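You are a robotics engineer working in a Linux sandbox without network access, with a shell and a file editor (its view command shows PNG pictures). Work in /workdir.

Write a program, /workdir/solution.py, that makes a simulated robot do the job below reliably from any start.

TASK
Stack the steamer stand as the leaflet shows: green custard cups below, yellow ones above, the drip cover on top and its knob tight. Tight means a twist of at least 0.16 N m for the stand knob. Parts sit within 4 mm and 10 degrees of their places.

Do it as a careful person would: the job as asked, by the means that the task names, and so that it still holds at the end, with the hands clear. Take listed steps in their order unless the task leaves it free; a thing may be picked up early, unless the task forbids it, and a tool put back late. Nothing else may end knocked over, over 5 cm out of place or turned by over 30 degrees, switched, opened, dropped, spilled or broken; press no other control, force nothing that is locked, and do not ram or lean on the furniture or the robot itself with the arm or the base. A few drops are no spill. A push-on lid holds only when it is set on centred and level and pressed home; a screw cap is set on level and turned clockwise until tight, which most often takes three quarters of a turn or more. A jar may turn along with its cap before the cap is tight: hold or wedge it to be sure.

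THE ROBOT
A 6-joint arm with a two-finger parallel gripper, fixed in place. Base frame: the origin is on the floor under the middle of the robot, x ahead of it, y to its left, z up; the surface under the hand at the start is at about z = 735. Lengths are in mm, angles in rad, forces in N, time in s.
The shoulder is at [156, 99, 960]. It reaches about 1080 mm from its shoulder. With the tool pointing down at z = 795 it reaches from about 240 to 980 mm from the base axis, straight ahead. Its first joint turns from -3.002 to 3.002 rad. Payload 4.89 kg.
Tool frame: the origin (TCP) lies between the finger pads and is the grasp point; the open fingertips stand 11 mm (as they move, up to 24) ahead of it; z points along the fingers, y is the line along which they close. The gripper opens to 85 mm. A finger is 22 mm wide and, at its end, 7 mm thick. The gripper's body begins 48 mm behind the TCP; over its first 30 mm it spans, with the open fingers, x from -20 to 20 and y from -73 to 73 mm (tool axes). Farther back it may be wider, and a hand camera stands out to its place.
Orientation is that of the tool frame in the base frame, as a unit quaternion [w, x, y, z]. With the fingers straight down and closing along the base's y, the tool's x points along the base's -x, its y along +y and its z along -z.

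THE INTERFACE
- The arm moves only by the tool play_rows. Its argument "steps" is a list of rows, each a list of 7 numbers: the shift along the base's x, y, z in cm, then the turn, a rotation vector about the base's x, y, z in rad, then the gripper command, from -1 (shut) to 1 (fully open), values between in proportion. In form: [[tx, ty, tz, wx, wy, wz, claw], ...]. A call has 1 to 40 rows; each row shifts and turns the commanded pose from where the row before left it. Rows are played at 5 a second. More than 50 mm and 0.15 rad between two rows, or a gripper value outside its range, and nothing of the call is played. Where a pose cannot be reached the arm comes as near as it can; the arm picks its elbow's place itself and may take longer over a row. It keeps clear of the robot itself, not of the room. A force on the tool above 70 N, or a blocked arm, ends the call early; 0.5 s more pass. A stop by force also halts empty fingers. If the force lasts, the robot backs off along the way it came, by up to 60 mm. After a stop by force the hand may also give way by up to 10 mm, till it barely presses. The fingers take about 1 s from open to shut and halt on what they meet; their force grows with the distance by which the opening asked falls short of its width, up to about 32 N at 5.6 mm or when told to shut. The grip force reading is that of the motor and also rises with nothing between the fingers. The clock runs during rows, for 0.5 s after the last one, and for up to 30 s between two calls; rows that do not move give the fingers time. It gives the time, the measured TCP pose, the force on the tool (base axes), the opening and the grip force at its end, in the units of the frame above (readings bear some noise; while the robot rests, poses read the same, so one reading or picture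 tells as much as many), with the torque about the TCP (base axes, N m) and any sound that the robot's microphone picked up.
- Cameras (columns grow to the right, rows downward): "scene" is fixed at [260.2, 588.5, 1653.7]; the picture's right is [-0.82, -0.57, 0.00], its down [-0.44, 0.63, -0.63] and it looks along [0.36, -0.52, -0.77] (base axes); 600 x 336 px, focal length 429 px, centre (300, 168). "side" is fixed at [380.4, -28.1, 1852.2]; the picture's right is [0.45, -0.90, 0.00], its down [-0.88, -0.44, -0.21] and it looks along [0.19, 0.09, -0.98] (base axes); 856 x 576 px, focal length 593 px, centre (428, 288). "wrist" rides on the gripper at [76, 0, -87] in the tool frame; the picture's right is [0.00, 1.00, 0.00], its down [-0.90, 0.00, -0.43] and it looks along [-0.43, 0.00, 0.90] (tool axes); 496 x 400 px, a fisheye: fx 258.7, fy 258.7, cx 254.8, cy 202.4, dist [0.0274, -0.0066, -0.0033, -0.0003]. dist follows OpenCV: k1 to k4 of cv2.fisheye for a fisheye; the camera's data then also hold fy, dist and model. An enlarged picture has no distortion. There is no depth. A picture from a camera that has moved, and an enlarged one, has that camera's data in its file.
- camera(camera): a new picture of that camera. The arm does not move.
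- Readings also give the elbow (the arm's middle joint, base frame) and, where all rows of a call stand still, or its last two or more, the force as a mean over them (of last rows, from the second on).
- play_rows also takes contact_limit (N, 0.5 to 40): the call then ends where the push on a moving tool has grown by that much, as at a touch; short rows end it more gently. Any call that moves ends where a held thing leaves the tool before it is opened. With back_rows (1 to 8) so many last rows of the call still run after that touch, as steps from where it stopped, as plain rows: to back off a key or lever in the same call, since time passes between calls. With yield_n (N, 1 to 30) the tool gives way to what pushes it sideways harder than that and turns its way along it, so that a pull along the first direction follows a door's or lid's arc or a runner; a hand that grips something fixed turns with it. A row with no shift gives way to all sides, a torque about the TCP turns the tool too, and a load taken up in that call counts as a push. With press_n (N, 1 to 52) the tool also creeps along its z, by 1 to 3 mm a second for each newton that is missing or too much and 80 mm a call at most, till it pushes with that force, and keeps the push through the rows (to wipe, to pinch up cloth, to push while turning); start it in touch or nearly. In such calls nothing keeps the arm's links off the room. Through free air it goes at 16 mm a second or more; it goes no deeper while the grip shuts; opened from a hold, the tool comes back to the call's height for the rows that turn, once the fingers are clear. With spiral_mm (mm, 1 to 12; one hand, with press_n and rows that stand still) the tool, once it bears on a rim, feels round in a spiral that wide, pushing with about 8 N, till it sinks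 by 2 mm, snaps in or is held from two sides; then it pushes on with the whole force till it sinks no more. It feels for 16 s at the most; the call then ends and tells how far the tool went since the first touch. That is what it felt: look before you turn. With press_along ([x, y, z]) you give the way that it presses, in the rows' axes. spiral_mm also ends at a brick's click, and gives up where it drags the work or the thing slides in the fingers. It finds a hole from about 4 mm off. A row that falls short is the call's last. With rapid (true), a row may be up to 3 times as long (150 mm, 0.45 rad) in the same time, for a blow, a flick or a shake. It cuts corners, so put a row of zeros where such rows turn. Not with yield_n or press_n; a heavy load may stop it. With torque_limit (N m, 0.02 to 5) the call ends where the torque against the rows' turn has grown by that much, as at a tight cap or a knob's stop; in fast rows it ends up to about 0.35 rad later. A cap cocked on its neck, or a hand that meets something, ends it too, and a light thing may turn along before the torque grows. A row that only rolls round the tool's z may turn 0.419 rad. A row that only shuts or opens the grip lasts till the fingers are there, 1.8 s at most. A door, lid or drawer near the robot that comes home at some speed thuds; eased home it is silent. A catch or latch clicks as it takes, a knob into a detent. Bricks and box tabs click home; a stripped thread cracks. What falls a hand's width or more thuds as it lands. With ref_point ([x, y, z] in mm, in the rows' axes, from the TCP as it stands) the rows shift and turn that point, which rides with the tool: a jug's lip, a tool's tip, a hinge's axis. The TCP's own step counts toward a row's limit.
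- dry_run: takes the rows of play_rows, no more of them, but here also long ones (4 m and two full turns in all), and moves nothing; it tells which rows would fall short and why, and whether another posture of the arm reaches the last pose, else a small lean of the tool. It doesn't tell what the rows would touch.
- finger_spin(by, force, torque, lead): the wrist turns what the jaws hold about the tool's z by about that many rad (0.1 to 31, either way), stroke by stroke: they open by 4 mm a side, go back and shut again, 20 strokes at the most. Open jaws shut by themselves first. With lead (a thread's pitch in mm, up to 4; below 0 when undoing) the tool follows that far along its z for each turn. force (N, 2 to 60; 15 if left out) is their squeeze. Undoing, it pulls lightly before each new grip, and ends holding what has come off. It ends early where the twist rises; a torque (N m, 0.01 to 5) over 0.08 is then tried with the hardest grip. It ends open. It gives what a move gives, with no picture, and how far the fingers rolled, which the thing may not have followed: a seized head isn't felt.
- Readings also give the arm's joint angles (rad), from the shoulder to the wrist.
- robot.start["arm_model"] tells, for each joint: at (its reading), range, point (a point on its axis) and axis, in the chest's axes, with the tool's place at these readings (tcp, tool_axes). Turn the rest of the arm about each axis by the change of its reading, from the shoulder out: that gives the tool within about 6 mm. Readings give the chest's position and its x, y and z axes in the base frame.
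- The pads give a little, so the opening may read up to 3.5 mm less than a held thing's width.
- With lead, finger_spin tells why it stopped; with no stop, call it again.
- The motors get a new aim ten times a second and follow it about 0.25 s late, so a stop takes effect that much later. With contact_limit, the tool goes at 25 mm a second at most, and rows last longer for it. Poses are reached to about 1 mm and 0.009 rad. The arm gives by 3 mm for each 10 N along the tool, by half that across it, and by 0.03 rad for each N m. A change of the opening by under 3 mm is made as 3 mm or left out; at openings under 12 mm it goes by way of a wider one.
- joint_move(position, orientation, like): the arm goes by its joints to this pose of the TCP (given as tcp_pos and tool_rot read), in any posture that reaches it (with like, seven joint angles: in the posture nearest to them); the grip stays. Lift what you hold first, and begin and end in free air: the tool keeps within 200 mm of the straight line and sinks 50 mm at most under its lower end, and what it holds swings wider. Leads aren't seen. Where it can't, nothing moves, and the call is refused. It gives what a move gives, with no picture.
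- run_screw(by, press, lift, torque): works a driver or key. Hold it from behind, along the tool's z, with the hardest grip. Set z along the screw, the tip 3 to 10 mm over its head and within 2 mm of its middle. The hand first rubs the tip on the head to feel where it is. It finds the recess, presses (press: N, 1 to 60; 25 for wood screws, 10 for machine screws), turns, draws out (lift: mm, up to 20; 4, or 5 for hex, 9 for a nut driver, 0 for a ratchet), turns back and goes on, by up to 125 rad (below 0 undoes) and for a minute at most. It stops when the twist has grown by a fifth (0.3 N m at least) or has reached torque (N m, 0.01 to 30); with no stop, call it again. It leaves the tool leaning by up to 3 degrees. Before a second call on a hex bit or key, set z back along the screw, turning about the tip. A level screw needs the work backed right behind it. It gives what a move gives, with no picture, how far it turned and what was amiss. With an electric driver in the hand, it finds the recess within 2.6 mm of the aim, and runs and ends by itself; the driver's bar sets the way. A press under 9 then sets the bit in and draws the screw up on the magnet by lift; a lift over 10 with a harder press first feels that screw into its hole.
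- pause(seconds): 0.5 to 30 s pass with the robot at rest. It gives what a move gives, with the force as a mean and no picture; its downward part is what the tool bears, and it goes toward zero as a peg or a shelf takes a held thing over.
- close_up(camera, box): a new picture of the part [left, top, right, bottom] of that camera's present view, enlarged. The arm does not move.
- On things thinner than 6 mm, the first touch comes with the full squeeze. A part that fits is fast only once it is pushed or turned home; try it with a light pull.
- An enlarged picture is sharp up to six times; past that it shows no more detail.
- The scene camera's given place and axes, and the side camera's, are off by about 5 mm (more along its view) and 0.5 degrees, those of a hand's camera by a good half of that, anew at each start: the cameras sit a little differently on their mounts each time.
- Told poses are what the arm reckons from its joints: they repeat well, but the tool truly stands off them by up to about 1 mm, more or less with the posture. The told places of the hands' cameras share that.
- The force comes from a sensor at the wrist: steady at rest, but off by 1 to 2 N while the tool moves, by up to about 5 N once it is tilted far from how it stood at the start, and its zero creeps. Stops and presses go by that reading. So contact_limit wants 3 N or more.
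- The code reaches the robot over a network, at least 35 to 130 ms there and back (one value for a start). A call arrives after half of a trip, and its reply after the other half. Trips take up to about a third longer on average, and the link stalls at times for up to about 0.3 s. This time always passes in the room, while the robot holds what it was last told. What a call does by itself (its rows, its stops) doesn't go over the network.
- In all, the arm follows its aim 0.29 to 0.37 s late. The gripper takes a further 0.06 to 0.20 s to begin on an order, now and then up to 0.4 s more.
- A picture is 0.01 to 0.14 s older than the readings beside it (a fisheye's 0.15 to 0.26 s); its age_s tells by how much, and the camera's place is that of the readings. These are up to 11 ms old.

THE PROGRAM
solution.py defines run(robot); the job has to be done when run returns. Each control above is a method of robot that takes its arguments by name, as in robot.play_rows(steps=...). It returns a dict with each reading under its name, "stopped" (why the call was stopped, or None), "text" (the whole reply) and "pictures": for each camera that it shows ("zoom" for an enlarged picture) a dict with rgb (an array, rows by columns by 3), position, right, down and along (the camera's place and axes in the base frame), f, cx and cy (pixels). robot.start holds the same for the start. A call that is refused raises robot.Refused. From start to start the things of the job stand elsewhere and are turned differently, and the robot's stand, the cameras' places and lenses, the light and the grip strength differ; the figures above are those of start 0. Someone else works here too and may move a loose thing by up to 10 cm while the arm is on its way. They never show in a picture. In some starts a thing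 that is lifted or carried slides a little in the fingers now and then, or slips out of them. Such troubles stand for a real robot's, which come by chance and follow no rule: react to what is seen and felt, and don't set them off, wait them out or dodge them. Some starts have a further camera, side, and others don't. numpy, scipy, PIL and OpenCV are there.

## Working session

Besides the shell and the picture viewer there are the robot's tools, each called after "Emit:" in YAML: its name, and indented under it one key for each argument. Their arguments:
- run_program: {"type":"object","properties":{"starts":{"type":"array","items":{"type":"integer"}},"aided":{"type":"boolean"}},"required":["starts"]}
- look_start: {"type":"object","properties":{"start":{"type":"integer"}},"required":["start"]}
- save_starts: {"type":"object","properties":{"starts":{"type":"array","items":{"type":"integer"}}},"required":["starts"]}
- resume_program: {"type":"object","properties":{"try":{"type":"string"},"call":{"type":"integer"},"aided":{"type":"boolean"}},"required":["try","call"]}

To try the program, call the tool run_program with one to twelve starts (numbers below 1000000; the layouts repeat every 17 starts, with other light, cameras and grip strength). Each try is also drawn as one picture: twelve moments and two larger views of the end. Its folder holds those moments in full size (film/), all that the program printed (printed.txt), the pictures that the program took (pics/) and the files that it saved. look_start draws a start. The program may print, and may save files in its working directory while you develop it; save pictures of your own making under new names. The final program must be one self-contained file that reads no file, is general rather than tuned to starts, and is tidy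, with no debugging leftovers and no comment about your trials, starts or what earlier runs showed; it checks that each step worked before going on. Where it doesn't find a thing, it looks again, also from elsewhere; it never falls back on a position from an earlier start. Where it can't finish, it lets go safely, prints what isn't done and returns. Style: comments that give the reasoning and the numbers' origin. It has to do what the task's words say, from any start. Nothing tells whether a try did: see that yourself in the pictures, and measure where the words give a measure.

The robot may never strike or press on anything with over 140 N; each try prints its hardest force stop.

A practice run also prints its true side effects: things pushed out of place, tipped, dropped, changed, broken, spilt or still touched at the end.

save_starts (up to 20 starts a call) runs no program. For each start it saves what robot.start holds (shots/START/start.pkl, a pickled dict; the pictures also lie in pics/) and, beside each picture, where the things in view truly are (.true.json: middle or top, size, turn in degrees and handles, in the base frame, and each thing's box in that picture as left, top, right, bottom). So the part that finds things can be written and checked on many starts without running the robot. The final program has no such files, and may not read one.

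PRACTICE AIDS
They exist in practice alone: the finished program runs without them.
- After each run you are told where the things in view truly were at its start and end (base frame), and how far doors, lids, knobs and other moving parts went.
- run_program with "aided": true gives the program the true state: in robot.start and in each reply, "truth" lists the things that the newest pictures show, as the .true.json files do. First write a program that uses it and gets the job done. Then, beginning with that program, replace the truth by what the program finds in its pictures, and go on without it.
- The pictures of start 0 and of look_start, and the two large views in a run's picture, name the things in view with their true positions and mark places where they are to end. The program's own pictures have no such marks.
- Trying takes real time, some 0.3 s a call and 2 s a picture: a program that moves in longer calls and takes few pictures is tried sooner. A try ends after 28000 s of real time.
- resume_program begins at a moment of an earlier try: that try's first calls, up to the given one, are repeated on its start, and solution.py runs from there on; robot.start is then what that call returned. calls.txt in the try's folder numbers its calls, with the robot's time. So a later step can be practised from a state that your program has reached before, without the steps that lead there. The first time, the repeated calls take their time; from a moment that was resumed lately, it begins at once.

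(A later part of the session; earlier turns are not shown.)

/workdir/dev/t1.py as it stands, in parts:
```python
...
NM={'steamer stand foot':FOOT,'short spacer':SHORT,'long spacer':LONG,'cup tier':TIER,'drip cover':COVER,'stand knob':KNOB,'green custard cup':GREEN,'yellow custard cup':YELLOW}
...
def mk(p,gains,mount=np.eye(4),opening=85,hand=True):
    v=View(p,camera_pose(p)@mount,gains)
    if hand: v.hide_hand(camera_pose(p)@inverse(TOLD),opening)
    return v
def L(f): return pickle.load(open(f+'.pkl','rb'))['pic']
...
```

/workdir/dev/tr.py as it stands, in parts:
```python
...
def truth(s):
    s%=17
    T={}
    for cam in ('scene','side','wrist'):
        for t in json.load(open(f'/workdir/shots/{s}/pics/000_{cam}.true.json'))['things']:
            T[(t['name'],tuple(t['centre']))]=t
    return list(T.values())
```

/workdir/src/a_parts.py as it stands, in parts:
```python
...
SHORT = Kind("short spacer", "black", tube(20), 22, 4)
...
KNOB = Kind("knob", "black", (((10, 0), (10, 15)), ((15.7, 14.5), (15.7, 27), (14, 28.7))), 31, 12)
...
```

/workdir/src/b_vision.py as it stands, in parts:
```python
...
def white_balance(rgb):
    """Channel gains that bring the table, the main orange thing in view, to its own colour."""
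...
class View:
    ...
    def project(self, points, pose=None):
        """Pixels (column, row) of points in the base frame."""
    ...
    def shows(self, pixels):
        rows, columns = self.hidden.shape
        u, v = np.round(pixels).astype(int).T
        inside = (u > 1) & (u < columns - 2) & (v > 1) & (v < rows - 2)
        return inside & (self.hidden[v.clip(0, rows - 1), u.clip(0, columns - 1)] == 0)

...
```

```bash
cd /workdir && cat src/b_vision.py
```

```text
# ---------------------------------------------------------------------------- pictures

WOOD = np.array([200.0, 140.0, 101.0])  # the table top under neutral light

# Mixes of red, green and blue that are higher on a part than on all that may lie behind it.
# The post's polished sides mirror the table, so they are darker than the steel round them.
CONTRAST = {"steel": (-0.4, 0, 1), "post": (0.2, 0, -1), "black": (-1, 0, 0),
            "red": (1, -1.6, 0), "yellow": (0, 1, -1.3), "green": (-0.6, 1, -0.4)}


def camera_pose(picture):
    axes = np.array([picture["right"], picture["down"], picture["along"]], float).T
    return pose_of(picture["position"], Rotation.from_matrix(axes).as_rotvec())


def white_balance(rgb):
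    """Channel gains that bring the table, the main orange thing in view, to its own colour."""
    pixels = rgb.reshape(-1, 3).astype(float) + 1
    r, g, b = pixels.T
    wood = (r < 250) & (r > 70) & (g < 0.85 * r) & (g > 0.55 * r) & (b < 0.88 * g) & (b > 0.5 * g)
    if wood.mean() < 0.03:
        return np.ones(3)
    return WOOD / WOOD[1] / np.median(pixels[wood] / g[wood, None], axis=0)


class View:
    """A picture, the pose of its camera, and which of its pixels are hidden by known things."""

    def __init__(self, picture, pose, gains):
        self.lens = picture
        # Clipped again after the gains, so that what is burnt out stays white.
        self.rgb = np.minimum(picture["rgb"] * np.float32(gains / min(gains)), 255)
        self.pose = pose
        self.tool = None
        self.hidden = np.zeros(self.rgb.shape[:2], np.uint8)
        if picture.get("model") == "fisheye":  # its corners are black
            v, u = np.indices(self.hidden.shape)
            self.hidden[np.hypot(u - picture["cx"], v - picture["cy"]) > 1.05 * picture["f"]] = 1

    def project(self, points, pose=None):
        """Pixels (column, row) of points in the base frame."""
        lens = self.lens
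        x, y, z = apply(inverse(self.pose if pose is None else pose), np.atleast_2d(points)).T
        if lens.get("model") == "fisheye":
            off = np.hypot(x, y) + 1e-9
            angle = np.minimum(np.arctan2(off, z), 1.4)
            scale = angle * np.polyval([*lens["dist"][::-1], 1], angle ** 2) / off
        else:
            scale = 1 / np.maximum(z, 1.0)
        return np.c_[lens["cx"] + lens["f"] * x * scale,
                     lens["cy"] + lens.get("fy", lens["f"]) * y * scale] - 0.5

    def pixels_per_mm(self, point):
        return self.lens["f"] / np.linalg.norm(point - self.pose[:3, 3])

    def shows(self, pixels):
        rows, columns = self.hidden.shape
        u, v = np.round(pixels).astype(int).T
        inside = (u > 1) & (u < columns - 2) & (v > 1) & (v < rows - 2)
        return inside & (self.hidden[v.clip(0, rows - 1), u.clip(0, columns - 1)] == 0)

    def hide(self, points):
        """Mark the picture of a convex body as telling nothing."""
        hull = cv2.convexHull(np.round(self.project(points).clip(-9999, 9999)).astype(np.int32))
        cv2.fillConvexPoly(self.hidden, hull, 1)

    def hide_part(self, kind, pose, margin=1.0):
        for solid in kind.solids:
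            self.hide(apply(pose, solid_points([(r + margin, z) for r, z in solid])))

    def hide_hand(self, tool, opening):
        self.tool = tool
        for low, high in finger_boxes(opening):
            self.hide(apply(tool, box_points(low, high, 15)))

    def colours(self):
        """Masks by material. Ratios of channels, taken against the wood's, ignore shade."""
        r, g, b = (cv2.GaussianBlur(self.rgb, (0, 0), 0.6) + 4).transpose(2, 0, 1)
        greener = np.log(g / r) - np.log(WOOD[1] / WOOD[0])
        bluer = np.log(b / g) - np.log(WOOD[2] / WOOD[1])
        wood = (abs(greener + 0.02) < 0.21) & (abs(greener - 0.5 * bluer) < 0.2) & (bluer > -0.6)
        light = np.median(r[wood]) if wood.any() else 150.0
        black = (r < 0.33 * light) | ((r < 0.62 * light) & (greener > 0.18) & (bluer > 0.15))
        red = (greener < -0.42) & (bluer > -0.3)
        black &= ~red & (g < 1.2 * r)
        green = (greener > 0.46) & (greener - bluer > 0.35) & ~black
        yellow = (greener > 0.05) & (greener < 0.4) & (greener - bluer > 0.5) & ~black
        steel = (greener > 0.19) & (bluer > 0.15) & ~black & ~green
        return {"wood": wood & ~black, "black": black, "red": red, "green": green,
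                "yellow": yellow, "steel": steel}

    def plan(self, xs, ys, z):
        """The masks as they lie on a level plane, and "seen" for where that plane is in view."""
        x, y = np.meshgrid(xs, ys)
        pixels = self.project(np.c_[x.ravel(), y.ravel(), np.full(x.size, z)])
        eye = self.pose[:3, 3]
        steep = np.hypot(x - eye[0], y - eye[1]) < 1.9 * (eye[2] - z)
        seen = self.shows(pixels).reshape(x.shape) & steep
        grid = pixels.reshape(*x.shape, 2).astype(np.float32)
        plan = {name: seen & (cv2.remap(np.float32(mask), grid, None, cv2.INTER_LINEAR) > 0.5)
                for name, mask in self.colours().items()}
        plan["seen"] = seen
        return plan


# ---------------------------------------------------------------------------- finding parts

CELL = 2.0  # mm to a cell of a plan


@dataclass(eq=False)
class Part:
    """A loose part on the table."""
    kind: Kind
    xy: np.ndarray
    yaw: float = 0.0
    slant: float = 0.0  # how slantwise it was seen, and so how rough its place is
    failures: int = 0


def share(mask, seen, kernel):
    """At each cell: the share of `mask` in the kernel's seen cells, and the share that is seen."""
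    kernel = np.float32(kernel) / kernel.sum()
    hits, known = (cv2.filter2D(np.float32(m), -1, kernel, borderType=cv2.BORDER_CONSTANT)
                   for m in (mask, seen))
    return hits / np.maximum(known, 1e-3), known


def annulus(inner, outer):
    span = np.arange(-int(outer / CELL) - 1, int(outer / CELL) + 2) * CELL
    distance = np.hypot(*np.meshgrid(span, span))
    return (distance >= inner) & (distance <= outer)


def plan_under(view, z):
    eye = view.pose[:3, 3]
    span = np.arange(-1.7, 1.7, CELL / (eye[2] - z)) * (eye[2] - z)
    return eye[0] + span, eye[1] + span, view.plan(eye[0] + span, eye[1] + span, z)


def find_rims(xs, ys, plan, radius, least=0.6):
    """Middles of the circles that have steel just inside and wood just outside."""
    inside, known = share(plan["steel"], plan["seen"], annulus(radius - 7, radius - 2))
    outside, _ = share(plan["wood"], plan["seen"], annulus(radius + 3, radius + 8))
    score = inside * outside * (known > 0.62)
    middles = []
    while score.max() > least:
        row, column = np.unravel_index(score.argmax(), score.shape)
        middles.append(np.array([xs[column], ys[row]]))
        cv2.circle(score, (int(column), int(row)), int(radius / CELL), 0, -1)
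    return middles


def find_discs(xs, ys, plan):
    """The foot, the cover and the tiers; a tier shows wood in its holes."""
    found = [Part(FOOT, xy) for xy in find_rims(xs, ys, plan, FOOT.radius)]
    for xy in find_rims(xs, ys, plan, TIER.radius):
        x, y = np.meshgrid(xs - xy[0], ys - xy[1])
        band = plan["seen"] & (abs(np.hypot(x, y) - HOLE_CIRCLE) < 12)
        holes = band & ~plan["steel"]
        if holes.sum() > 0.25 * band.sum():
            # Four holes make a fourth harmonic round the hub; its phase is their turn.
            phase = np.angle(np.exp(4j * np.arctan2(y[holes], x[holes])).sum())
            found.append(Part(TIER, xy, phase / 4 + np.pi / 4))
        else:
            found.append(Part(COVER, xy))
    return found


def shadow_area(kind, slant):
    """Area of a small part's picture on the table, seen at this tangent from the vertical."""
    tall = kind.height * {KNOB: 0.6, GREEN: 0.7, YELLOW: 0.7}.get(kind, 1.0)
    return np.pi * kind.radius ** 2 + 2 * kind.radius * tall * slant


def find_small(xs, ys, plan, eye, z):
    """Cups, spacers and the knob: patches of their size and colour with wood round them."""
    found = []
    strange = plan["seen"] & ~plan["wood"]
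    # Whole patches come first, as glare may bleach a cup's middle; a part that touches
    # something else in the picture still stands out by its own colour.
    for mask in (strange, plan["black"], plan["red"], plan["green"], plan["yellow"]):
        mask = cv2.morphologyEx(np.uint8(mask), cv2.MORPH_OPEN, np.ones((3, 3), np.uint8))
        for contour in cv2.findContours(mask, cv2.RETR_LIST, cv2.CHAIN_APPROX_NONE)[0]:
            hull = cv2.convexHull(contour)
            if not 150 < cv2.contourArea(hull) * CELL ** 2 < 6000:
                continue
            patch = cv2.fillConvexPoly(np.zeros_like(mask), hull, 1)
            near, far = (cv2.dilate(patch, np.ones((n, n), np.uint8)) > 0 for n in (5, 11))
            patch, border = patch > 0, far & ~near
            if (plan["seen"][near].mean() < 0.97 or strange[patch].mean() < 0.75
                    or plan["wood"][border].mean() < 0.55):
                continue
            rows, columns = np.nonzero(patch)
            offset = np.array([xs[columns].mean(), ys[rows].mean()]) - eye[:2]
            slant = np.linalg.norm(offset) / (eye[2] - z)
            part = {name: plan[name][patch].mean() for name in ("black", "red", "green", "yellow")}
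            if part["red"] > 0.3:
                kinds = [LONG]
            elif part["black"] > 0.5:
                kinds = [SHORT, KNOB]
            elif part["green"] + part["yellow"] > 0.08:
                kinds = [GREEN if part["green"] > 0.25 * part["yellow"] else YELLOW]
            else:
                continue
            # Blur and contact shadow add about 1 mm all round.
            area = patch.sum() * CELL ** 2 - 1.0 * cv2.arcLength(hull, True) * CELL
            shrink = {k: 1 - 0.6 * k.height / (eye[2] - z) for k in kinds}
            misfit = {k: abs(np.log(area * shrink[k] ** 2 / shadow_area(k, slant))) for k in kinds}
            kind = min(kinds, key=misfit.get)
            xy = eye[:2] + offset * shrink[kind]
            if misfit[kind] < 0.5 and all(apart(xy, p.xy) > p.kind.radius + 6 for p in found):
                found.append(Part(kind, xy, slant=slant))
    return found


def find_parts(view, table):
    """All loose parts that a picture shows, and the plan that they were found in."""
    xs, ys, plan = plan_under(view, table)
    eye = view.pose[:3, 3]
    discs = find_discs(xs, ys, plan)
    for disc in discs:
        offset, rim = disc.xy - eye[:2], disc.kind.solids[0][1][1]
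        disc.slant = np.linalg.norm(offset) / (eye[2] - table)
        disc.xy = disc.xy - offset * rim / (eye[2] - table)  # the rim lies over the table
    return discs + find_small(xs, ys, plan, eye, table), (xs, ys, plan)


def find_leaflet(xs, ys, wood, seen, table):
    """Pose of the leaflet's lower edge (x along it, y to the back), or None.

    It is a straight edge of the leaflet's length with wood before it and at both its ends,
    which tells it from the wall and from the edges of the table."""
    cell = xs[1] - xs[0]
    span = np.arange(-int(250 / cell), int(250 / cell) + 1) * cell
    x, y = np.meshgrid(span, span)
    best, pose = 0.2, None
    for yaw in np.radians(np.arange(0, 360, 3.0)):
        along, back = x * np.cos(yaw) + y * np.sin(yaw), y * np.cos(yaw) - x * np.sin(yaw)
        edge = abs(along) < LEAFLET_HALF - 5
        score = share(seen & ~wood, np.ones_like(seen), edge & (back > 2) & (back < 25))[0]
        score *= share(wood, seen, edge & (back < -2) & (back > -25))[0]
        for side in (-1, 1):
            end = (abs(side * along - LEAFLET_HALF - 17) < 12) & (back > 0) & (back < 30)
            score *= share(wood, seen, end)[0]
        if score.max() > best:
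            row, column = np.unravel_index(score.argmax(), score.shape)
            best, pose = score.max(), upright((xs[column], ys[row]), table, yaw)
    return pose


# ---------------------------------------------------------------------------- fitting outlines
# An edge model gives points on a part (own frame) and, in the picture, the normals that
# lead from the part's own colour outward.

def normals_of(view, pose, points, tangents, outward):
    pixels = view.project(apply(pose, points))
    along, out = (view.project(apply(pose, points + 0.01 * d)) - pixels for d in (tangents, outward))
    normals = np.c_[along[:, 1], -along[:, 0]] / (np.linalg.norm(along, axis=1)[:, None] + 1e-12)
    return normals * np.sign((normals * out).sum(1))[:, None]


def disc_edges(view, kind, pose):
    """Rims of the upper faces. The walls below them mirror the wood and don't count."""
    circles = [((0, 0), kind.radius, kind.solids[0][1][1], 120, 1)]
    if kind is COVER:
        circles.append(((0, 0), 6.3, 28.8, 20, -1))
    if kind is TIER:
        for a in np.arange(4) * np.pi / 2:
            circles.append((HOLE_CIRCLE * heading(a + np.pi / 4), HOLE_RADIUS, 3, 32, -1))
            circles += [(r * heading(a), 2.4, 3, 6, -1) for r in (28, 42, 56, 70)]  # steam holes
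    points = np.vstack([ring(r, z, n, centre) for centre, r, z, n, _ in circles])
    outward = np.vstack([ring(sign, 0, n) for _, _, _, n, sign in circles])
    return points, normals_of(view, pose, points, np.cross(outward, (0, 0, 1)), outward)


def post_edges(view, kind, pose):
    """The border of those sides of the post that face the camera."""
    eye = apply(inverse(pose), view.pose[:3, 3])
    up = np.array([0.0, 0.0, 1.0])
    edges = []
    for face in ring(1, 0, 4):
        if eye @ face <= POST_HALF:
            continue
        across = np.cross(up, face)
        edges += [(POST_HALF * face + s * across + SHOULDER * up, across, up)
                  for s in np.linspace(-3.5, 3.5, 24)]
        for side in (across, -across):
            if eye @ side <= POST_HALF:
                edges += [(POST_HALF * (face + side) + z * up, up, side)
                          for z in np.linspace(105, SHOULDER - 1, 24)]
    points, tangents, outward = np.array(edges).reshape(-1, 3, 3).transpose(1, 0, 2)
    return points, normals_of(view, pose, points, tangents, outward)


def outline_edges(view, kind, pose):
    """The silhouette of a turned part: its pieces' hulls, where no other piece covers them."""
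    pieces = []
    for solid in kind.solids:
        points = solid_points(solid, 96)
        pixels = np.float32(view.project(apply(pose, points)))
        order = cv2.convexHull(pixels, returnPoints=False)[:, 0]
        pieces.append((points[order], pixels[order]))
    all_points, all_normals = [], []
    for points, pixels in pieces:
        closed, steps = np.vstack([points, points[:1]]), np.roll(pixels, -1, 0) - pixels
        way = np.r_[0, np.cumsum(np.linalg.norm(steps, axis=1))]
        at = np.linspace(0, way[-1], 120, endpoint=False)
        samples = np.array([np.interp(at, way, c) for c in closed.T]).T
        tangents = steps[np.searchsorted(way, at, "right") - 1]
        normals = np.c_[tangents[:, 1], -tangents[:, 0]] / np.linalg.norm(tangents, axis=1)[:, None]
        seen_at = view.project(apply(pose, samples))
        normals *= np.sign(((seen_at - pixels.mean(0)) * normals).sum(1))[:, None]
        free = [all(other is pixels or cv2.pointPolygonTest(other, tuple(p), True) < -1
                    for _, other in pieces) for p in seen_at]
        all_points.append(samples[free])
        all_normals.append(normals[free])
    return np.vstack(all_points), np.vstack(all_normals)


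@dataclass
class Fit:
    pose: np.ndarray
    quality: float       # share of the outline in view that lies on an edge
    points: np.ndarray   # these are the points that do, with their edges and normals
    edges: np.ndarray
    normals: np.ndarray

    def good(self, least=0.55):
        return self.quality > least and len(self.points) >= 25


def search_edges(view, image, pixels, normals, span):
    """The steepest fall of the image along each normal, within `span` pixels."""
    steps = np.arange(-span - 3, span + 3.1, 0.5)
    line = pixels[:, None] + steps[None, :, None] * normals[:, None]
    profile = map_coordinates(image, [line[..., 1], line[..., 0]], order=1, mode="nearest")
    blur = max(2.0, span / 5)
    fall = -gaussian_filter1d(profile, blur, axis=1, order=1) * blur * 2.5  # height of a step
    fall *= view.shows(line.reshape(-1, 2)).reshape(fall.shape)
    peak = fall[:, 5:-5].argmax(1) + 5
    before, top, after = (fall[np.arange(len(pixels)), peak + k] for k in (-1, 0, 1))
    shift = ((before - after) / np.minimum(before - 2 * top + after, -1e-9)).clip(-1, 1)
    return pixels + (steps[peak] + 0.25 * shift)[:, None] * normals, top > 7  # over the grain


def fit_pose(view, kind, start, spread, search=4.0, frame=None):
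    """Fit a part's outline to the picture, beginning at the pose `start`.

    `spread` tells how far the pose may be off: three shifts and three turns, along and about
    the axes of `frame` (by default the base's, through the part). Edges are sought up to
    `search` mm away at first, and ever nearer as the fit settles."""
    model = disc_edges if kind in DISCS else post_edges if kind is POST else outline_edges
    image = cv2.GaussianBlur(view.rgb @ np.float32(CONTRAST[kind.colour]), (0, 0), 0.8)
    frame = pose_of(start[:3, 3]) if frame is None else frame
    spread = np.maximum(spread, 1e-6)
    local = inverse(frame) @ start
    scale = view.pixels_per_mm(apply(start, (0, 0, SHOULDER if kind is POST else 10)))
    near = max(0.5 if kind is KNOB else 0.3, 0.8 / scale)  # the knob's lobes stand out by 0.5

    def posed(x):
        return frame @ pose_of(x[:3] * spread[:3], x[3:] * spread[3:]) @ local

    x = np.zeros(6)
    for span in np.geomspace(max(search, 2 * near), 2 * near, 6):
        points, normals = model(view, kind, posed(x))
        pixels = view.project(apply(posed(x), points))
        shown = view.shows(pixels)
        if shown.sum() < 12:
            return Fit(start, 0.0, points[:0], pixels[:0], normals[:0])
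        edges, found = search_edges(view, image, pixels[shown], normals[shown], span * scale)
        points, normals, edges = points[shown][found], normals[shown][found], edges[found]

        def misses(x):
            return ((view.project(apply(posed(x), points)) - edges) * normals).sum(1) / scale

        # Neighbouring edge points err alike, so all together count as 20 good to 0.1 mm.
        trust = 20 / 0.1 ** 2 / shown.sum()
        slopes = np.array([misses(x + 1e-3 * d) - misses(x) for d in np.eye(6)]).T / 1e-3
        for _ in range(5):
            miss = misses(x)
            weighted = slopes.T * trust / (1 + (miss / (0.3 * span)) ** 2) ** 2
            x = x - np.linalg.solve(weighted @ slopes + np.eye(6), weighted @ miss + x)
    on = abs(misses(x)) < near
    return Fit(posed(x), on.sum() / shown.sum(), points[on], edges[on], normals[on])


def fit_post(view, foot):
    """The post, whose place is known from the foot and whose turn is tried all round."""
    fits = [fit_pose(view, POST, upright(foot[:2, 3], foot[2, 3], yaw),
                     (0.7, 0.7, 0.5, 0, 0, 0.2), 1.5) for yaw in np.radians(np.arange(0, 90, 10))]
    return max(fits, key=lambda fit: fit.quality)


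def solve_mount(shots, table):
    """Correction of the hand camera's told pose, from one tier seen with several turns of the hand.

    An error of the mount turns with the hand while the tier stays, which tells the two apart."""
    first = shots[0][1].pose
    tier = upright(first[:2, 3], table, yaw_of(first))
    # Mount: as the robot's data sheet has it. Tier: flat on the table, whose height is known.
    spread = np.array([3, 3, 3, 0.006, 0.006, 0.006, 10, 10, 0.2, 0.003, 0.003, 0.1])

    def misses(x):
        mount, shift = (pose_of(v[:3], v[3:]) for v in np.split(x * spread, 2))
        parts = [x]
        for view, fit in shots:
            pixels = view.project(apply(tier @ shift, fit.points), view.pose @ mount)
            miss = ((pixels - fit.edges) * fit.normals).sum(1) / view.pixels_per_mm(tier[:3, 3])
            parts.append(miss / 0.1 * np.sqrt(20 / len(miss)))
        return np.concatenate(parts)

    result = least_squares(misses, np.zeros(12))
    x = result.x * spread
    error = np.sqrt(np.sum(result.fun[12:] ** 2) / (20 * len(shots))) * 0.1
    return pose_of(x[:3], x[3:6]), error
```

```bash
cd /workdir && cat dev/t1.py dev/tr.py dev/xlib.py dev/e4.py; nproc; free -g
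```

```text
import sys,glob,time; sys.path.insert(0,'/workdir/dev')
from tr import *
exec(open('/workdir/src/a_parts.py').read()+open('/workdir/src/b_vision.py').read())
NM={'steamer stand foot':FOOT,'short spacer':SHORT,'long spacer':LONG,'cup tier':TIER,'drip cover':COVER,'stand knob':KNOB,'green custard cup':GREEN,'yellow custard cup':YELLOW}
d0=pickle.load(open('/workdir/shots/0/start.pkl','rb'))
TOLD=inverse(pose_of(d0['tcp_pos'],(0,np.pi,0)))@camera_pose(d0['pictures']['wrist'])
def mk(p,gains,mount=np.eye(4),opening=85,hand=True):
    v=View(p,camera_pose(p)@mount,gains)
    if hand: v.hide_hand(camera_pose(p)@inverse(TOLD),opening)
    return v
def L(f): return pickle.load(open(f+'.pkl','rb'))['pic']
def show(v):
    c=v.colours(); im=np.zeros(v.rgb.shape,np.uint8)
    for k,col in dict(wood=(40,70,120),black=(255,0,0),red=(0,0,255),green=(0,255,0),yellow=(0,255,255),steel=(200,200,200)).items(): im[c[k]]=col
    o=v.rgb[...,::-1].clip(0,255).astype(np.uint8).copy(); o[v.hidden>0]=o[v.hidden>0]//2+np.uint8([100,0,100]); return np.vstack([o,im])
if __name__=='__main__':
  ims=[]
  for d in sorted(glob.glob('/workdir/runs/006_*')):
    s=int(d.split('start')[1]); T=truth(s); gains=white_balance(L(d+'/sv1')['rgb'])
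    cnt=np.zeros(16,int); bad=[]; err=[]; t0=time.time()
    xs=np.arange(-300,1300,6.); ys=np.arange(-1200,1200,6.); W=0; S=0
    for n in ['scene','sv0','sv1','sv2']+[f.split('/')[-1][:-4] for f in glob.glob(d+'/*_f.pkl')]:
        p=L(d+'/'+n); v=mk(p,gains if n!='scene' else white_balance(p['rgb']),hand=n!='scene')
        if n[0]=='s' and n[1]!='s':
            pl=v.plan(xs,ys,735); W=W|pl['wood']; S=S|pl['seen']
        if n=='scene': continue
        if s in(4,12) and n in('sv2','gc_f'): ims.append(show(v))
        for q in find_parts(v,735)[0]:
            D=[apart(q.xy,t['centre']) for t in T]; i=int(np.argmin(D))
            if D[i]<15 and NM[T[i]['name']] is q.kind:
                cnt[i]+=n[:2]=='sv'; err.append(D[i])
            else: bad.append((n,q.kind.name,np.round(q.xy).tolist(),round(q.slant,1),T[i]['name'][:9],round(D[i])))
    t1=time.time(); lf=find_leaflet(xs,ys,W>0,S>0,735)
    print(s,np.round(gains,2),'missed',[(T[i]['name'],T[i]['centre'][:2]) for i in range(16) if cnt[i]==0],'bad',bad,'err',np.round(np.percentile(err,[50,100]),1),'leaf',None if lf is None else (lf[:2,3],round(np.degrees(yaw_of(lf)))),'%.1f %.1f'%(t1-t0,time.time()-t1))
  cv2.imwrite('/workdir/v/m.png',np.hstack(ims))
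import pickle,json,numpy as np
def truth(s):
    s%=17
    T={}
    for cam in ('scene','side','wrist'):
        for t in json.load(open(f'/workdir/shots/{s}/pics/000_{cam}.true.json'))['things']:
            T[(t['name'],tuple(t['centre']))]=t
    return list(T.values())
import numpy as np, pickle, time, cv2
from PIL import Image
from scipy.spatial.transform import Rotation as Rot
def rotm(q): return Rot.from_quat([q[1],q[2],q[3],q[0]]).as_matrix()
DOWN=np.diag([-1.,1,-1])
def Rz(a): return Rot.from_rotvec([0,0,a]).as_matrix()
def Ry(a): return Rot.from_rotvec([0,a,0]).as_matrix()
def tool(yaw,tilt=0): return Rz(yaw)@Ry(tilt)@DOWN
class X:
    def __init__(s,robot):
        s.r=robot; s.last=robot.start; s.g=1.0; s.n=0; s.log=[]
        s.p=np.array(s.last['tcp_pos'],float); s.R=rotm(s.last['tool_rot'])
    def sync(s):
        s.p=np.array(s.last['tcp_pos'],float); s.R=rotm(s.last['tool_rot'])
    def rows(s,rows,**k):
        t=time.time()
        s.last=s.r.play_rows(steps=[[float(x) for x in r] for r in rows],**k)
        l=s.last
        print('rows',len(rows),k,'->',l['time_s'],l['tcp_pos'],l['tool_rot'],'F',l['ft_force'],'M',l['moment'],'op',l['opening'],l['finger_force'],l['stopped'],'j6',l['joint angles'][-1],'%.1fs'%(time.time()-t))
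        return l
    def go(s,p=None,R=None,step=40,settle=1,**k):
        p=s.p if p is None else np.array(p,float); R=s.R if R is None else R
        d=p-s.p; w=Rot.from_matrix(R@s.R.T).as_rotvec()
        n=max(1,int(np.ceil(max(np.linalg.norm(d)/step,np.linalg.norm(w)/.14))))
        rows=[[*(d/n/10),*(w/n),s.g]]*n+[[0]*6+[s.g]]*settle
        while rows:
            l=s.rows(rows[:40],**k); rows=rows[40:]
            if l['stopped']: break
        s.p,s.R=p,R
        print('   err',np.round(np.array(l['tcp_pos'])-p,1))
        if l['stopped']: print(l['text']); s.sync()
        return l
    def grip(s,w,n=2):
        s.g=float(np.clip(w/42.5-1,-1,1)); return s.rows([[0]*6+[s.g]]*n)
    def save(s,p,name):
        Image.fromarray(p['rgb']).save(name+'.png')
        pickle.dump(dict(pic=dict(p),read={k:v for k,v in s.last.items() if k!='pictures'}),open(name+'.pkl','wb'))
    def cam(s,c,name):
        t=time.time(); r=s.r.camera(camera=c); p=r['pictures'][c]; s.save(p,name); print('cam',name,'%.1fs'%(time.time()-t),list(r.keys())); return p
    def zoom(s,c,box,name):
        t=time.time(); r=s.r.close_up(camera=c,box=[int(b) for b in box]); p=r['pictures']['zoom']; s.save(p,name); print('zoom',name,'%.1fs'%(time.time()-t),{k:v for k,v in p.items() if k!='rgb'}); return p
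def project(p,P):
    d=np.atleast_2d(P)-p['position']; x,y,z=d@p['right'],d@p['down'],d@p['along']
    if p.get('model')=='fisheye':
        r=np.hypot(x,y)+1e-9; t=np.arctan2(r,z); k=p['dist']; td=t*(1+k[0]*t**2+k[1]*t**4+k[2]*t**6+k[3]*t**8)
        return np.c_[p['cx']+p['f']*td*x/r,p['cy']+p['fy']*td*y/r]
    return np.c_[p['cx']+p['f']*x/z,p['cy']+p['f']*y/z]
def aim(P,yaw,tilt,dist):
    """tool pose that puts P on the wrist camera's axis"""
    R=tool(yaw,tilt); return np.array(P)-R@(np.array([76,0,-87.])+dist*np.array([-.43,0,.9027])),R
T=735.
def j1(p): return np.arctan2(p[1],p[0]-60)-np.arcsin(134/np.hypot(p[0]-60,p[1]))
def wrap(a,per=2*np.pi): return (a+per/2)%per-per/2
def run(robot):
    t0=time.time()
    x=X(robot); x.yaw=0.
    def move(p,yaw):
        n=max(1,int(np.ceil(max(np.linalg.norm(np.array(p)-x.p)/48,abs(yaw-x.yaw)/.145))))
        d=(np.array(p)-x.p)/n/10; rows=[[*d,0,0,(yaw-x.yaw)/n,x.g]]*n+[[0]*6+[x.g]]
        while rows:
            l=x.rows(rows[:40]); rows=rows[40:]
            if 'out of reach' in l['text'] or l['stopped']: print(l['text'])
        x.p=np.array(l['tcp_pos'],float); x.yaw=yaw; x.R=tool(yaw)
    def zoom(P,r,name):
        w=dict(robot.start['pictures']['wrist']); R=Rz(x.yaw)
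        for k in('right','down','along'): w[k]=R@w[k]
        w['position']=x.p+R@(w['position']-np.array(robot.start['tcp_pos']))
        u,v=project(w,P)[0]; h=max(42,258*np.arctan(r/np.linalg.norm(P-w['position'])))
        x.zoom('wrist',[u-h,v-h,u+h,v+h],name)
    p=robot.start['pictures']['scene']; a=p['position']+p['along']*(735-p['position'][2])/p['along'][2]
    az0=np.arctan2(a[1],a[0]-60); x.save(p,'scene')
    s=1 if np.arctan2(x.p[1],x.p[0]-60)<az0 else -1
    for i,da in enumerate((-.55,0,.55)):
        az=az0+s*da; move([60+560*np.cos(az),560*np.sin(az),T+340],az); x.cam('wrist','sv%d'%i)
    tr=robot.camera(camera='side')['truth'] if 'side' in robot.start['pictures'] else robot.start['truth']
    tr=sorted(tr+[t for t in robot.start['truth'] if t['name'] not in [q['name'] for q in tr]],key=lambda t:np.hypot(*t['centre'][:2]))
    pickle.dump(tr,open('truth.pkl','wb'))
    def get(n): return [t for t in tr if t['name']==n][0]
    c=np.array(get('cup tier')['centre']); y=j1(c); move([c[0],c[1],T+200],y)
    for i,(dy,h) in enumerate(((-2.1,200),(0,200),(2.1,200),(0,100))):
        if h<200: move([c[0],c[1],T+200],y+dy)
        move([c[0],c[1],T+h],y+dy); zoom(c,95,'cal%d'%i)
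    move([c[0],c[1],T+215],y)
    c=np.array(get('steamer stand foot')['centre']); y=j1(c)
    for i,dy in enumerate((0,.8,1.6)):
        move([c[0],c[1],T+195],y+dy); x.cam('wrist','footf%d'%i); zoom(np.array([c[0],c[1],T+30]),95,'foot%d'%i); zoom(np.array([c[0],c[1],T+125]),10,'post%d'%i)
    for n,tag in (('short spacer','ss'),('long spacer','ls'),('stand knob','kn'),('green custard cup','gc'),('yellow custard cup','yc'),('drip cover','dc')):
        c=np.array(get(n)['centre']); r=np.hypot(c[0]-60,c[1]); y=np.arctan2(c[1],c[0]-60)
        if r>850: continue
        move([c[0],c[1],T+215],y); x.cam('wrist',tag+'_f'); move([c[0],c[1],T+75],y); zoom(c,get(n)['size'][0]/2+14,tag); move([c[0],c[1],T+215],y)
    print('REAL',t0,time.time()-t0)
2
               total        used        free      shared  buff/cache   available
Mem:               3           0           3           0           0           3
Swap:              0           0           0
```

```bash
cd /workdir && ls runs/006_start4 runs/005_start0 && python3 dev/mos.py v/m.png 3 1 runs/006_start4/scene.png runs/006_start4/sv0.png runs/006_start4/sv1.png runs/006_start4/sv2.png runs/006_start4/gc_f.png runs/006_start4/footf0.png; cat dev/mos.py; cat dev/e3.py
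```

```text
runs/005_start0:
c.pkl
c.png
c_in.pkl
c_in.png
c_z.pkl
c_z.png
calls.txt
film
film.png
g0.pkl
g0.png
g1.pkl
g1.png
g2.pkl
g2.png
g3.pkl
g3.png
k.pkl
k.png
k_z.pkl
k_z.png
pics
printed.txt
s1.pkl
s1.png
s1_in.pkl
s1_in.png
s1_z.pkl
s1_z.png
s2.pkl
s2.png
s2_in.pkl
s2_in.png
s2_z.pkl
s2_z.png
s3.pkl
s3.png
s3_in.pkl
s3_in.png
s3_z.pkl
s3_z.png
solution.py
t1.pkl
t1.png
t1_in.pkl
t1_in.png
t1_z.pkl
t1_z.png
t2.pkl
t2.png
t2_in.pkl
t2_in.png
t2_z.pkl
t2_z.png
y0.pkl
y0.png
y1.pkl
y1.png
y2.pkl
y2.png
y3.pkl
y3.png

runs/006_start4:
cal0.pkl
cal0.png
cal1.pkl
cal1.png
cal2.pkl
cal2.png
cal3.pkl
cal3.png
calls.txt
dc.pkl
dc.png
dc_f.pkl
dc_f.png
film
film.png
foot0.pkl
foot0.png
foot1.pkl
foot1.png
foot2.pkl
foot2.png
footf0.pkl
footf0.png
footf1.pkl
footf1.png
footf2.pkl
footf2.png
gc.pkl
gc.png
gc_f.pkl
gc_f.png
kn.pkl
kn.png
kn_f.pkl
kn_f.png
ls.pkl
ls.png
ls_f.pkl
ls_f.png
pics
post0.pkl
post0.png
post1.pkl
post1.png
post2.pkl
post2.png
printed.txt
scene.pkl
scene.png
solution.py
ss.pkl
ss.png
ss_f.pkl
ss_f.png
sv0.pkl
sv0.png
sv1.pkl
sv1.png
sv2.pkl
sv2.png
truth.pkl
yc.pkl
yc.png
yc_f.pkl
yc_f.png
import sys,cv2,numpy as np
out=sys.argv[1]; nc=int(sys.argv[2]); sc=float(sys.argv[3]); fs=sys.argv[4:]
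ims=[]
W,H=int(496*sc),int(400*sc)
for f in fs:
    im=cv2.imread(f); k=min(W/im.shape[1],H/im.shape[0]); im=cv2.resize(im,None,fx=k,fy=k,interpolation=cv2.INTER_AREA)
    b=np.zeros((H,W,3),np.uint8); b[:min(H,im.shape[0]),:min(W,im.shape[1])]=im[:H,:W]
    cv2.putText(b,f.split('/')[-1][:-4],(3,14),0,0.5,(255,255,0),1); ims.append(b)
while len(ims)%nc: ims.append(ims[0]*0)
cv2.imwrite(out,np.vstack([np.hstack(ims[i:i+nc]) for i in range(0,len(ims),nc)]))
T=735.
def ahead(w): return float(np.interp(w,[0,22,32,48,60,85],[24.2,24.2,23.3,21.3,18.5,10.7]))
def j1(p): return np.arctan2(p[1],p[0]-60)-np.arcsin(134/np.hypot(p[0]-60,p[1]))
def wrap(a,per=2*np.pi): return (a+per/2)%per-per/2
def run(robot):
    x=X(robot); x.yaw=0.
    known={}
    def truth():
        return robot.camera(camera='side')['truth']
    def move(p,yaw):
        n=max(1,int(np.ceil(max(np.linalg.norm(np.array(p)-x.p)/40,abs(yaw-x.yaw)/.14))))
        d=(np.array(p)-x.p)/n/10; rows=[[*d,0,0,(yaw-x.yaw)/n,x.g]]*n+[[0]*6+[x.g]]
        while rows:
            l=x.rows(rows[:40]); rows=rows[40:]
            if 'out of reach' in l['text'] or 'sound' in l['text'] or l['stopped']: print(l['text'])
        x.p=np.array(p,float); x.yaw=yaw; x.R=tool(yaw)
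    def near(p,yaw): return j1(p)+wrap(yaw-j1(p))
    def inhand(name,P,h):
        u,v=project(robot.start['pictures']['wrist'],np.array(robot.start['tcp_pos'])+[0,0,-P])[0]
        x.zoom('wrist',[u-h,v-h,u+h,v+h],name)
    tr=robot.start['truth']
    foot=[t for t in tr if t['name'].startswith('steamer')][0]
    F=np.array(foot['centre'][:2]); fy=np.radians(foot['yaw'])
    def show(tag):
        print('TRUTH',tag,[(t['name'][:9],t['centre'],t['yaw'],t['tilt'],t['foot_top_z']) for t in truth() if np.hypot(*(np.array(t['centre'][:2])-F))<80])
    pool=list(tr)
    def take(name):
        t=[t for t in pool if t['name']==name][0]; pool.remove(t); return t
    HI=T+215
    def pick(t,w,tip,yaw):
        c=t['centre']
        move([x.p[0],x.p[1],HI],x.yaw); move([c[0],c[1],HI],yaw); x.grip(w+18,1)
        z=T+tip+ahead(w); move([c[0],c[1],z],yaw); x.grip(w-8,2); print(x.last['text'])
        move([c[0],c[1],HI],yaw)
        return z-T
    def down(z,lim=5):
        l=x.go([x.p[0],x.p[1],z],step=3,settle=0,contact_limit=lim)
        x.rows([[0]*6+[x.g]]*2)
    def release(w):
        l=x.grip(w+14,4); print(l['text'])
    def thread(name,w,tip,seat,tag):
        t=take(name); c=t['centre']
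        if 'tier' in name:
            y0=np.radians(t['yaw'])+np.pi/4; y0=j1(c)+wrap(y0-j1(c),np.pi/2); y1=j1(F)+wrap(fy+np.pi/4-j1(F),np.pi/2)
        else: y0=j1(c); y1=j1(F)
        h=pick(t,w,tip,y0)
        move([F[0],F[1],T+156+h],y1); x.cam('wrist',tag); inhand(tag+'_z',h-8,42 if w<25 and 'tier' not in name else 100)
        down(T+max(seat+h-1,105))
        x.cam('wrist',tag+'_in')
        release(w); move([F[0],F[1],HI],y1); show(tag)
    def cups(name,seat,tag):
        for k in range(4):
            t=take(name); a=fy+np.pi/4+k*np.pi/2; P=F+50*np.array([np.cos(a),np.sin(a)])
            h=pick(t,48,17,j1(t['centre']))
            y=wrap(a+np.pi-j1(P)); y=j1(P)+np.clip(y,-2.8,2.8)
            move([*P,HI],y); move([*P,T+seat+h+22],y); inhand(tag+str(k),h-20,80)
            down(T+seat+h-1.5); release(48); move([*P,HI],y)
        show(tag)
    thread('short spacer',22,4,14,'s1')
    thread('cup tier',24,5,34,'t1')
    cups('green custard cup',23,'g')
    thread('long spacer',22,12,52,'s2')
    thread('cup tier',24,5,82,'t2')
    cups('yellow custard cup',71,'y')
    thread('short spacer',22,4,100,'s3')
    thread('drip cover',26,16,108,'c')
    t=take('stand knob'); h=pick(t,31,14,j1(t['centre'])); y=j1(F)
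    move([F[0],F[1],T+156+h],y); x.cam('wrist','k'); inhand('k_z',h-15,50)
    down(T+138+h,4); show('knob on')
    for i in range(4):
        l=robot.finger_spin(by=20,force=15,torque=0.22,lead=1.0); print(l['text']); x.last=l; show('spin')
        if 'twist' in l['text']: break
    x.sync(); x.grip(60); x.go(x.p+[0,0,100])
```

View /workdir/v/m.png

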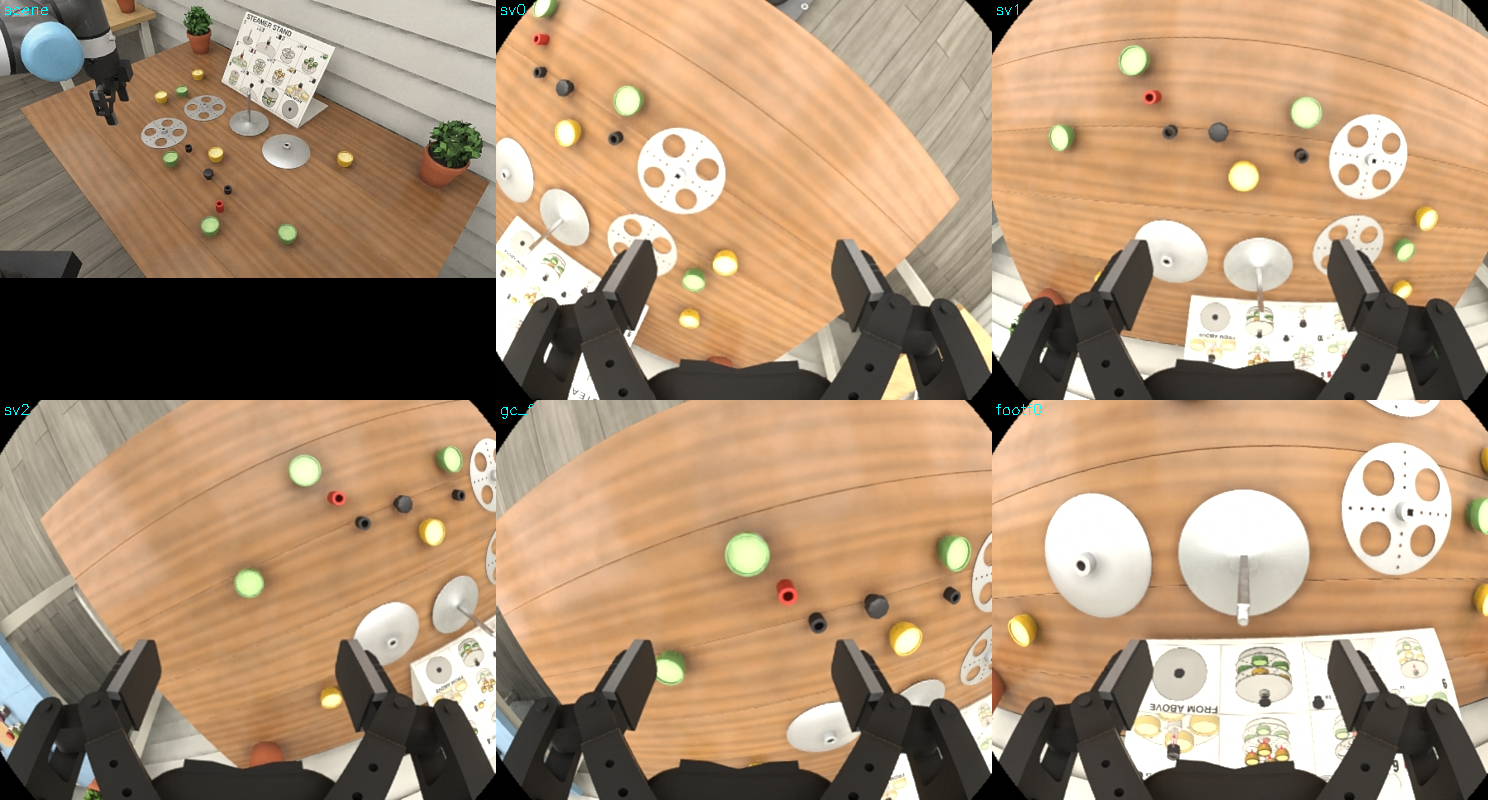

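```bash
cd /workdir && cat > dev/t2.py <<'E'
from t1 import *
rows=[]
for d in sorted(glob.glob('/workdir/runs/006_*')):
    s=int(d.split('start')[1]); T=truth(s); gains=white_balance(L(d+'/sv1')['rgb']); row=[]
    for n in ['sv0','sv1','sv2']:
        v=mk(L(d+'/'+n),gains)
        for t in T:
            if NM[t['name']] in (SHORT,KNOB):
                px=v.project(np.array(t['centre']))
                u,w=px[0].astype(int)
                if v.shows(px)[0] and 20<u<476 and 20<w<380: row.append(cv2.resize(v.rgb[w-16:w+16,u-16:u+16,::-1].astype(np.uint8),None,fx=4,fy=4,interpolation=cv2.INTER_NEAREST))
    row=(row+[row[0]*0]*9)[:6]; rows.append(np.hstack(row))
cv2.imwrite('/workdir/v/m.png',np.hstack([np.vstack(rows[:6]),np.vstack(rows[6:])]))
E
cd dev && python3 t2.py
```

```text
(no output)
```

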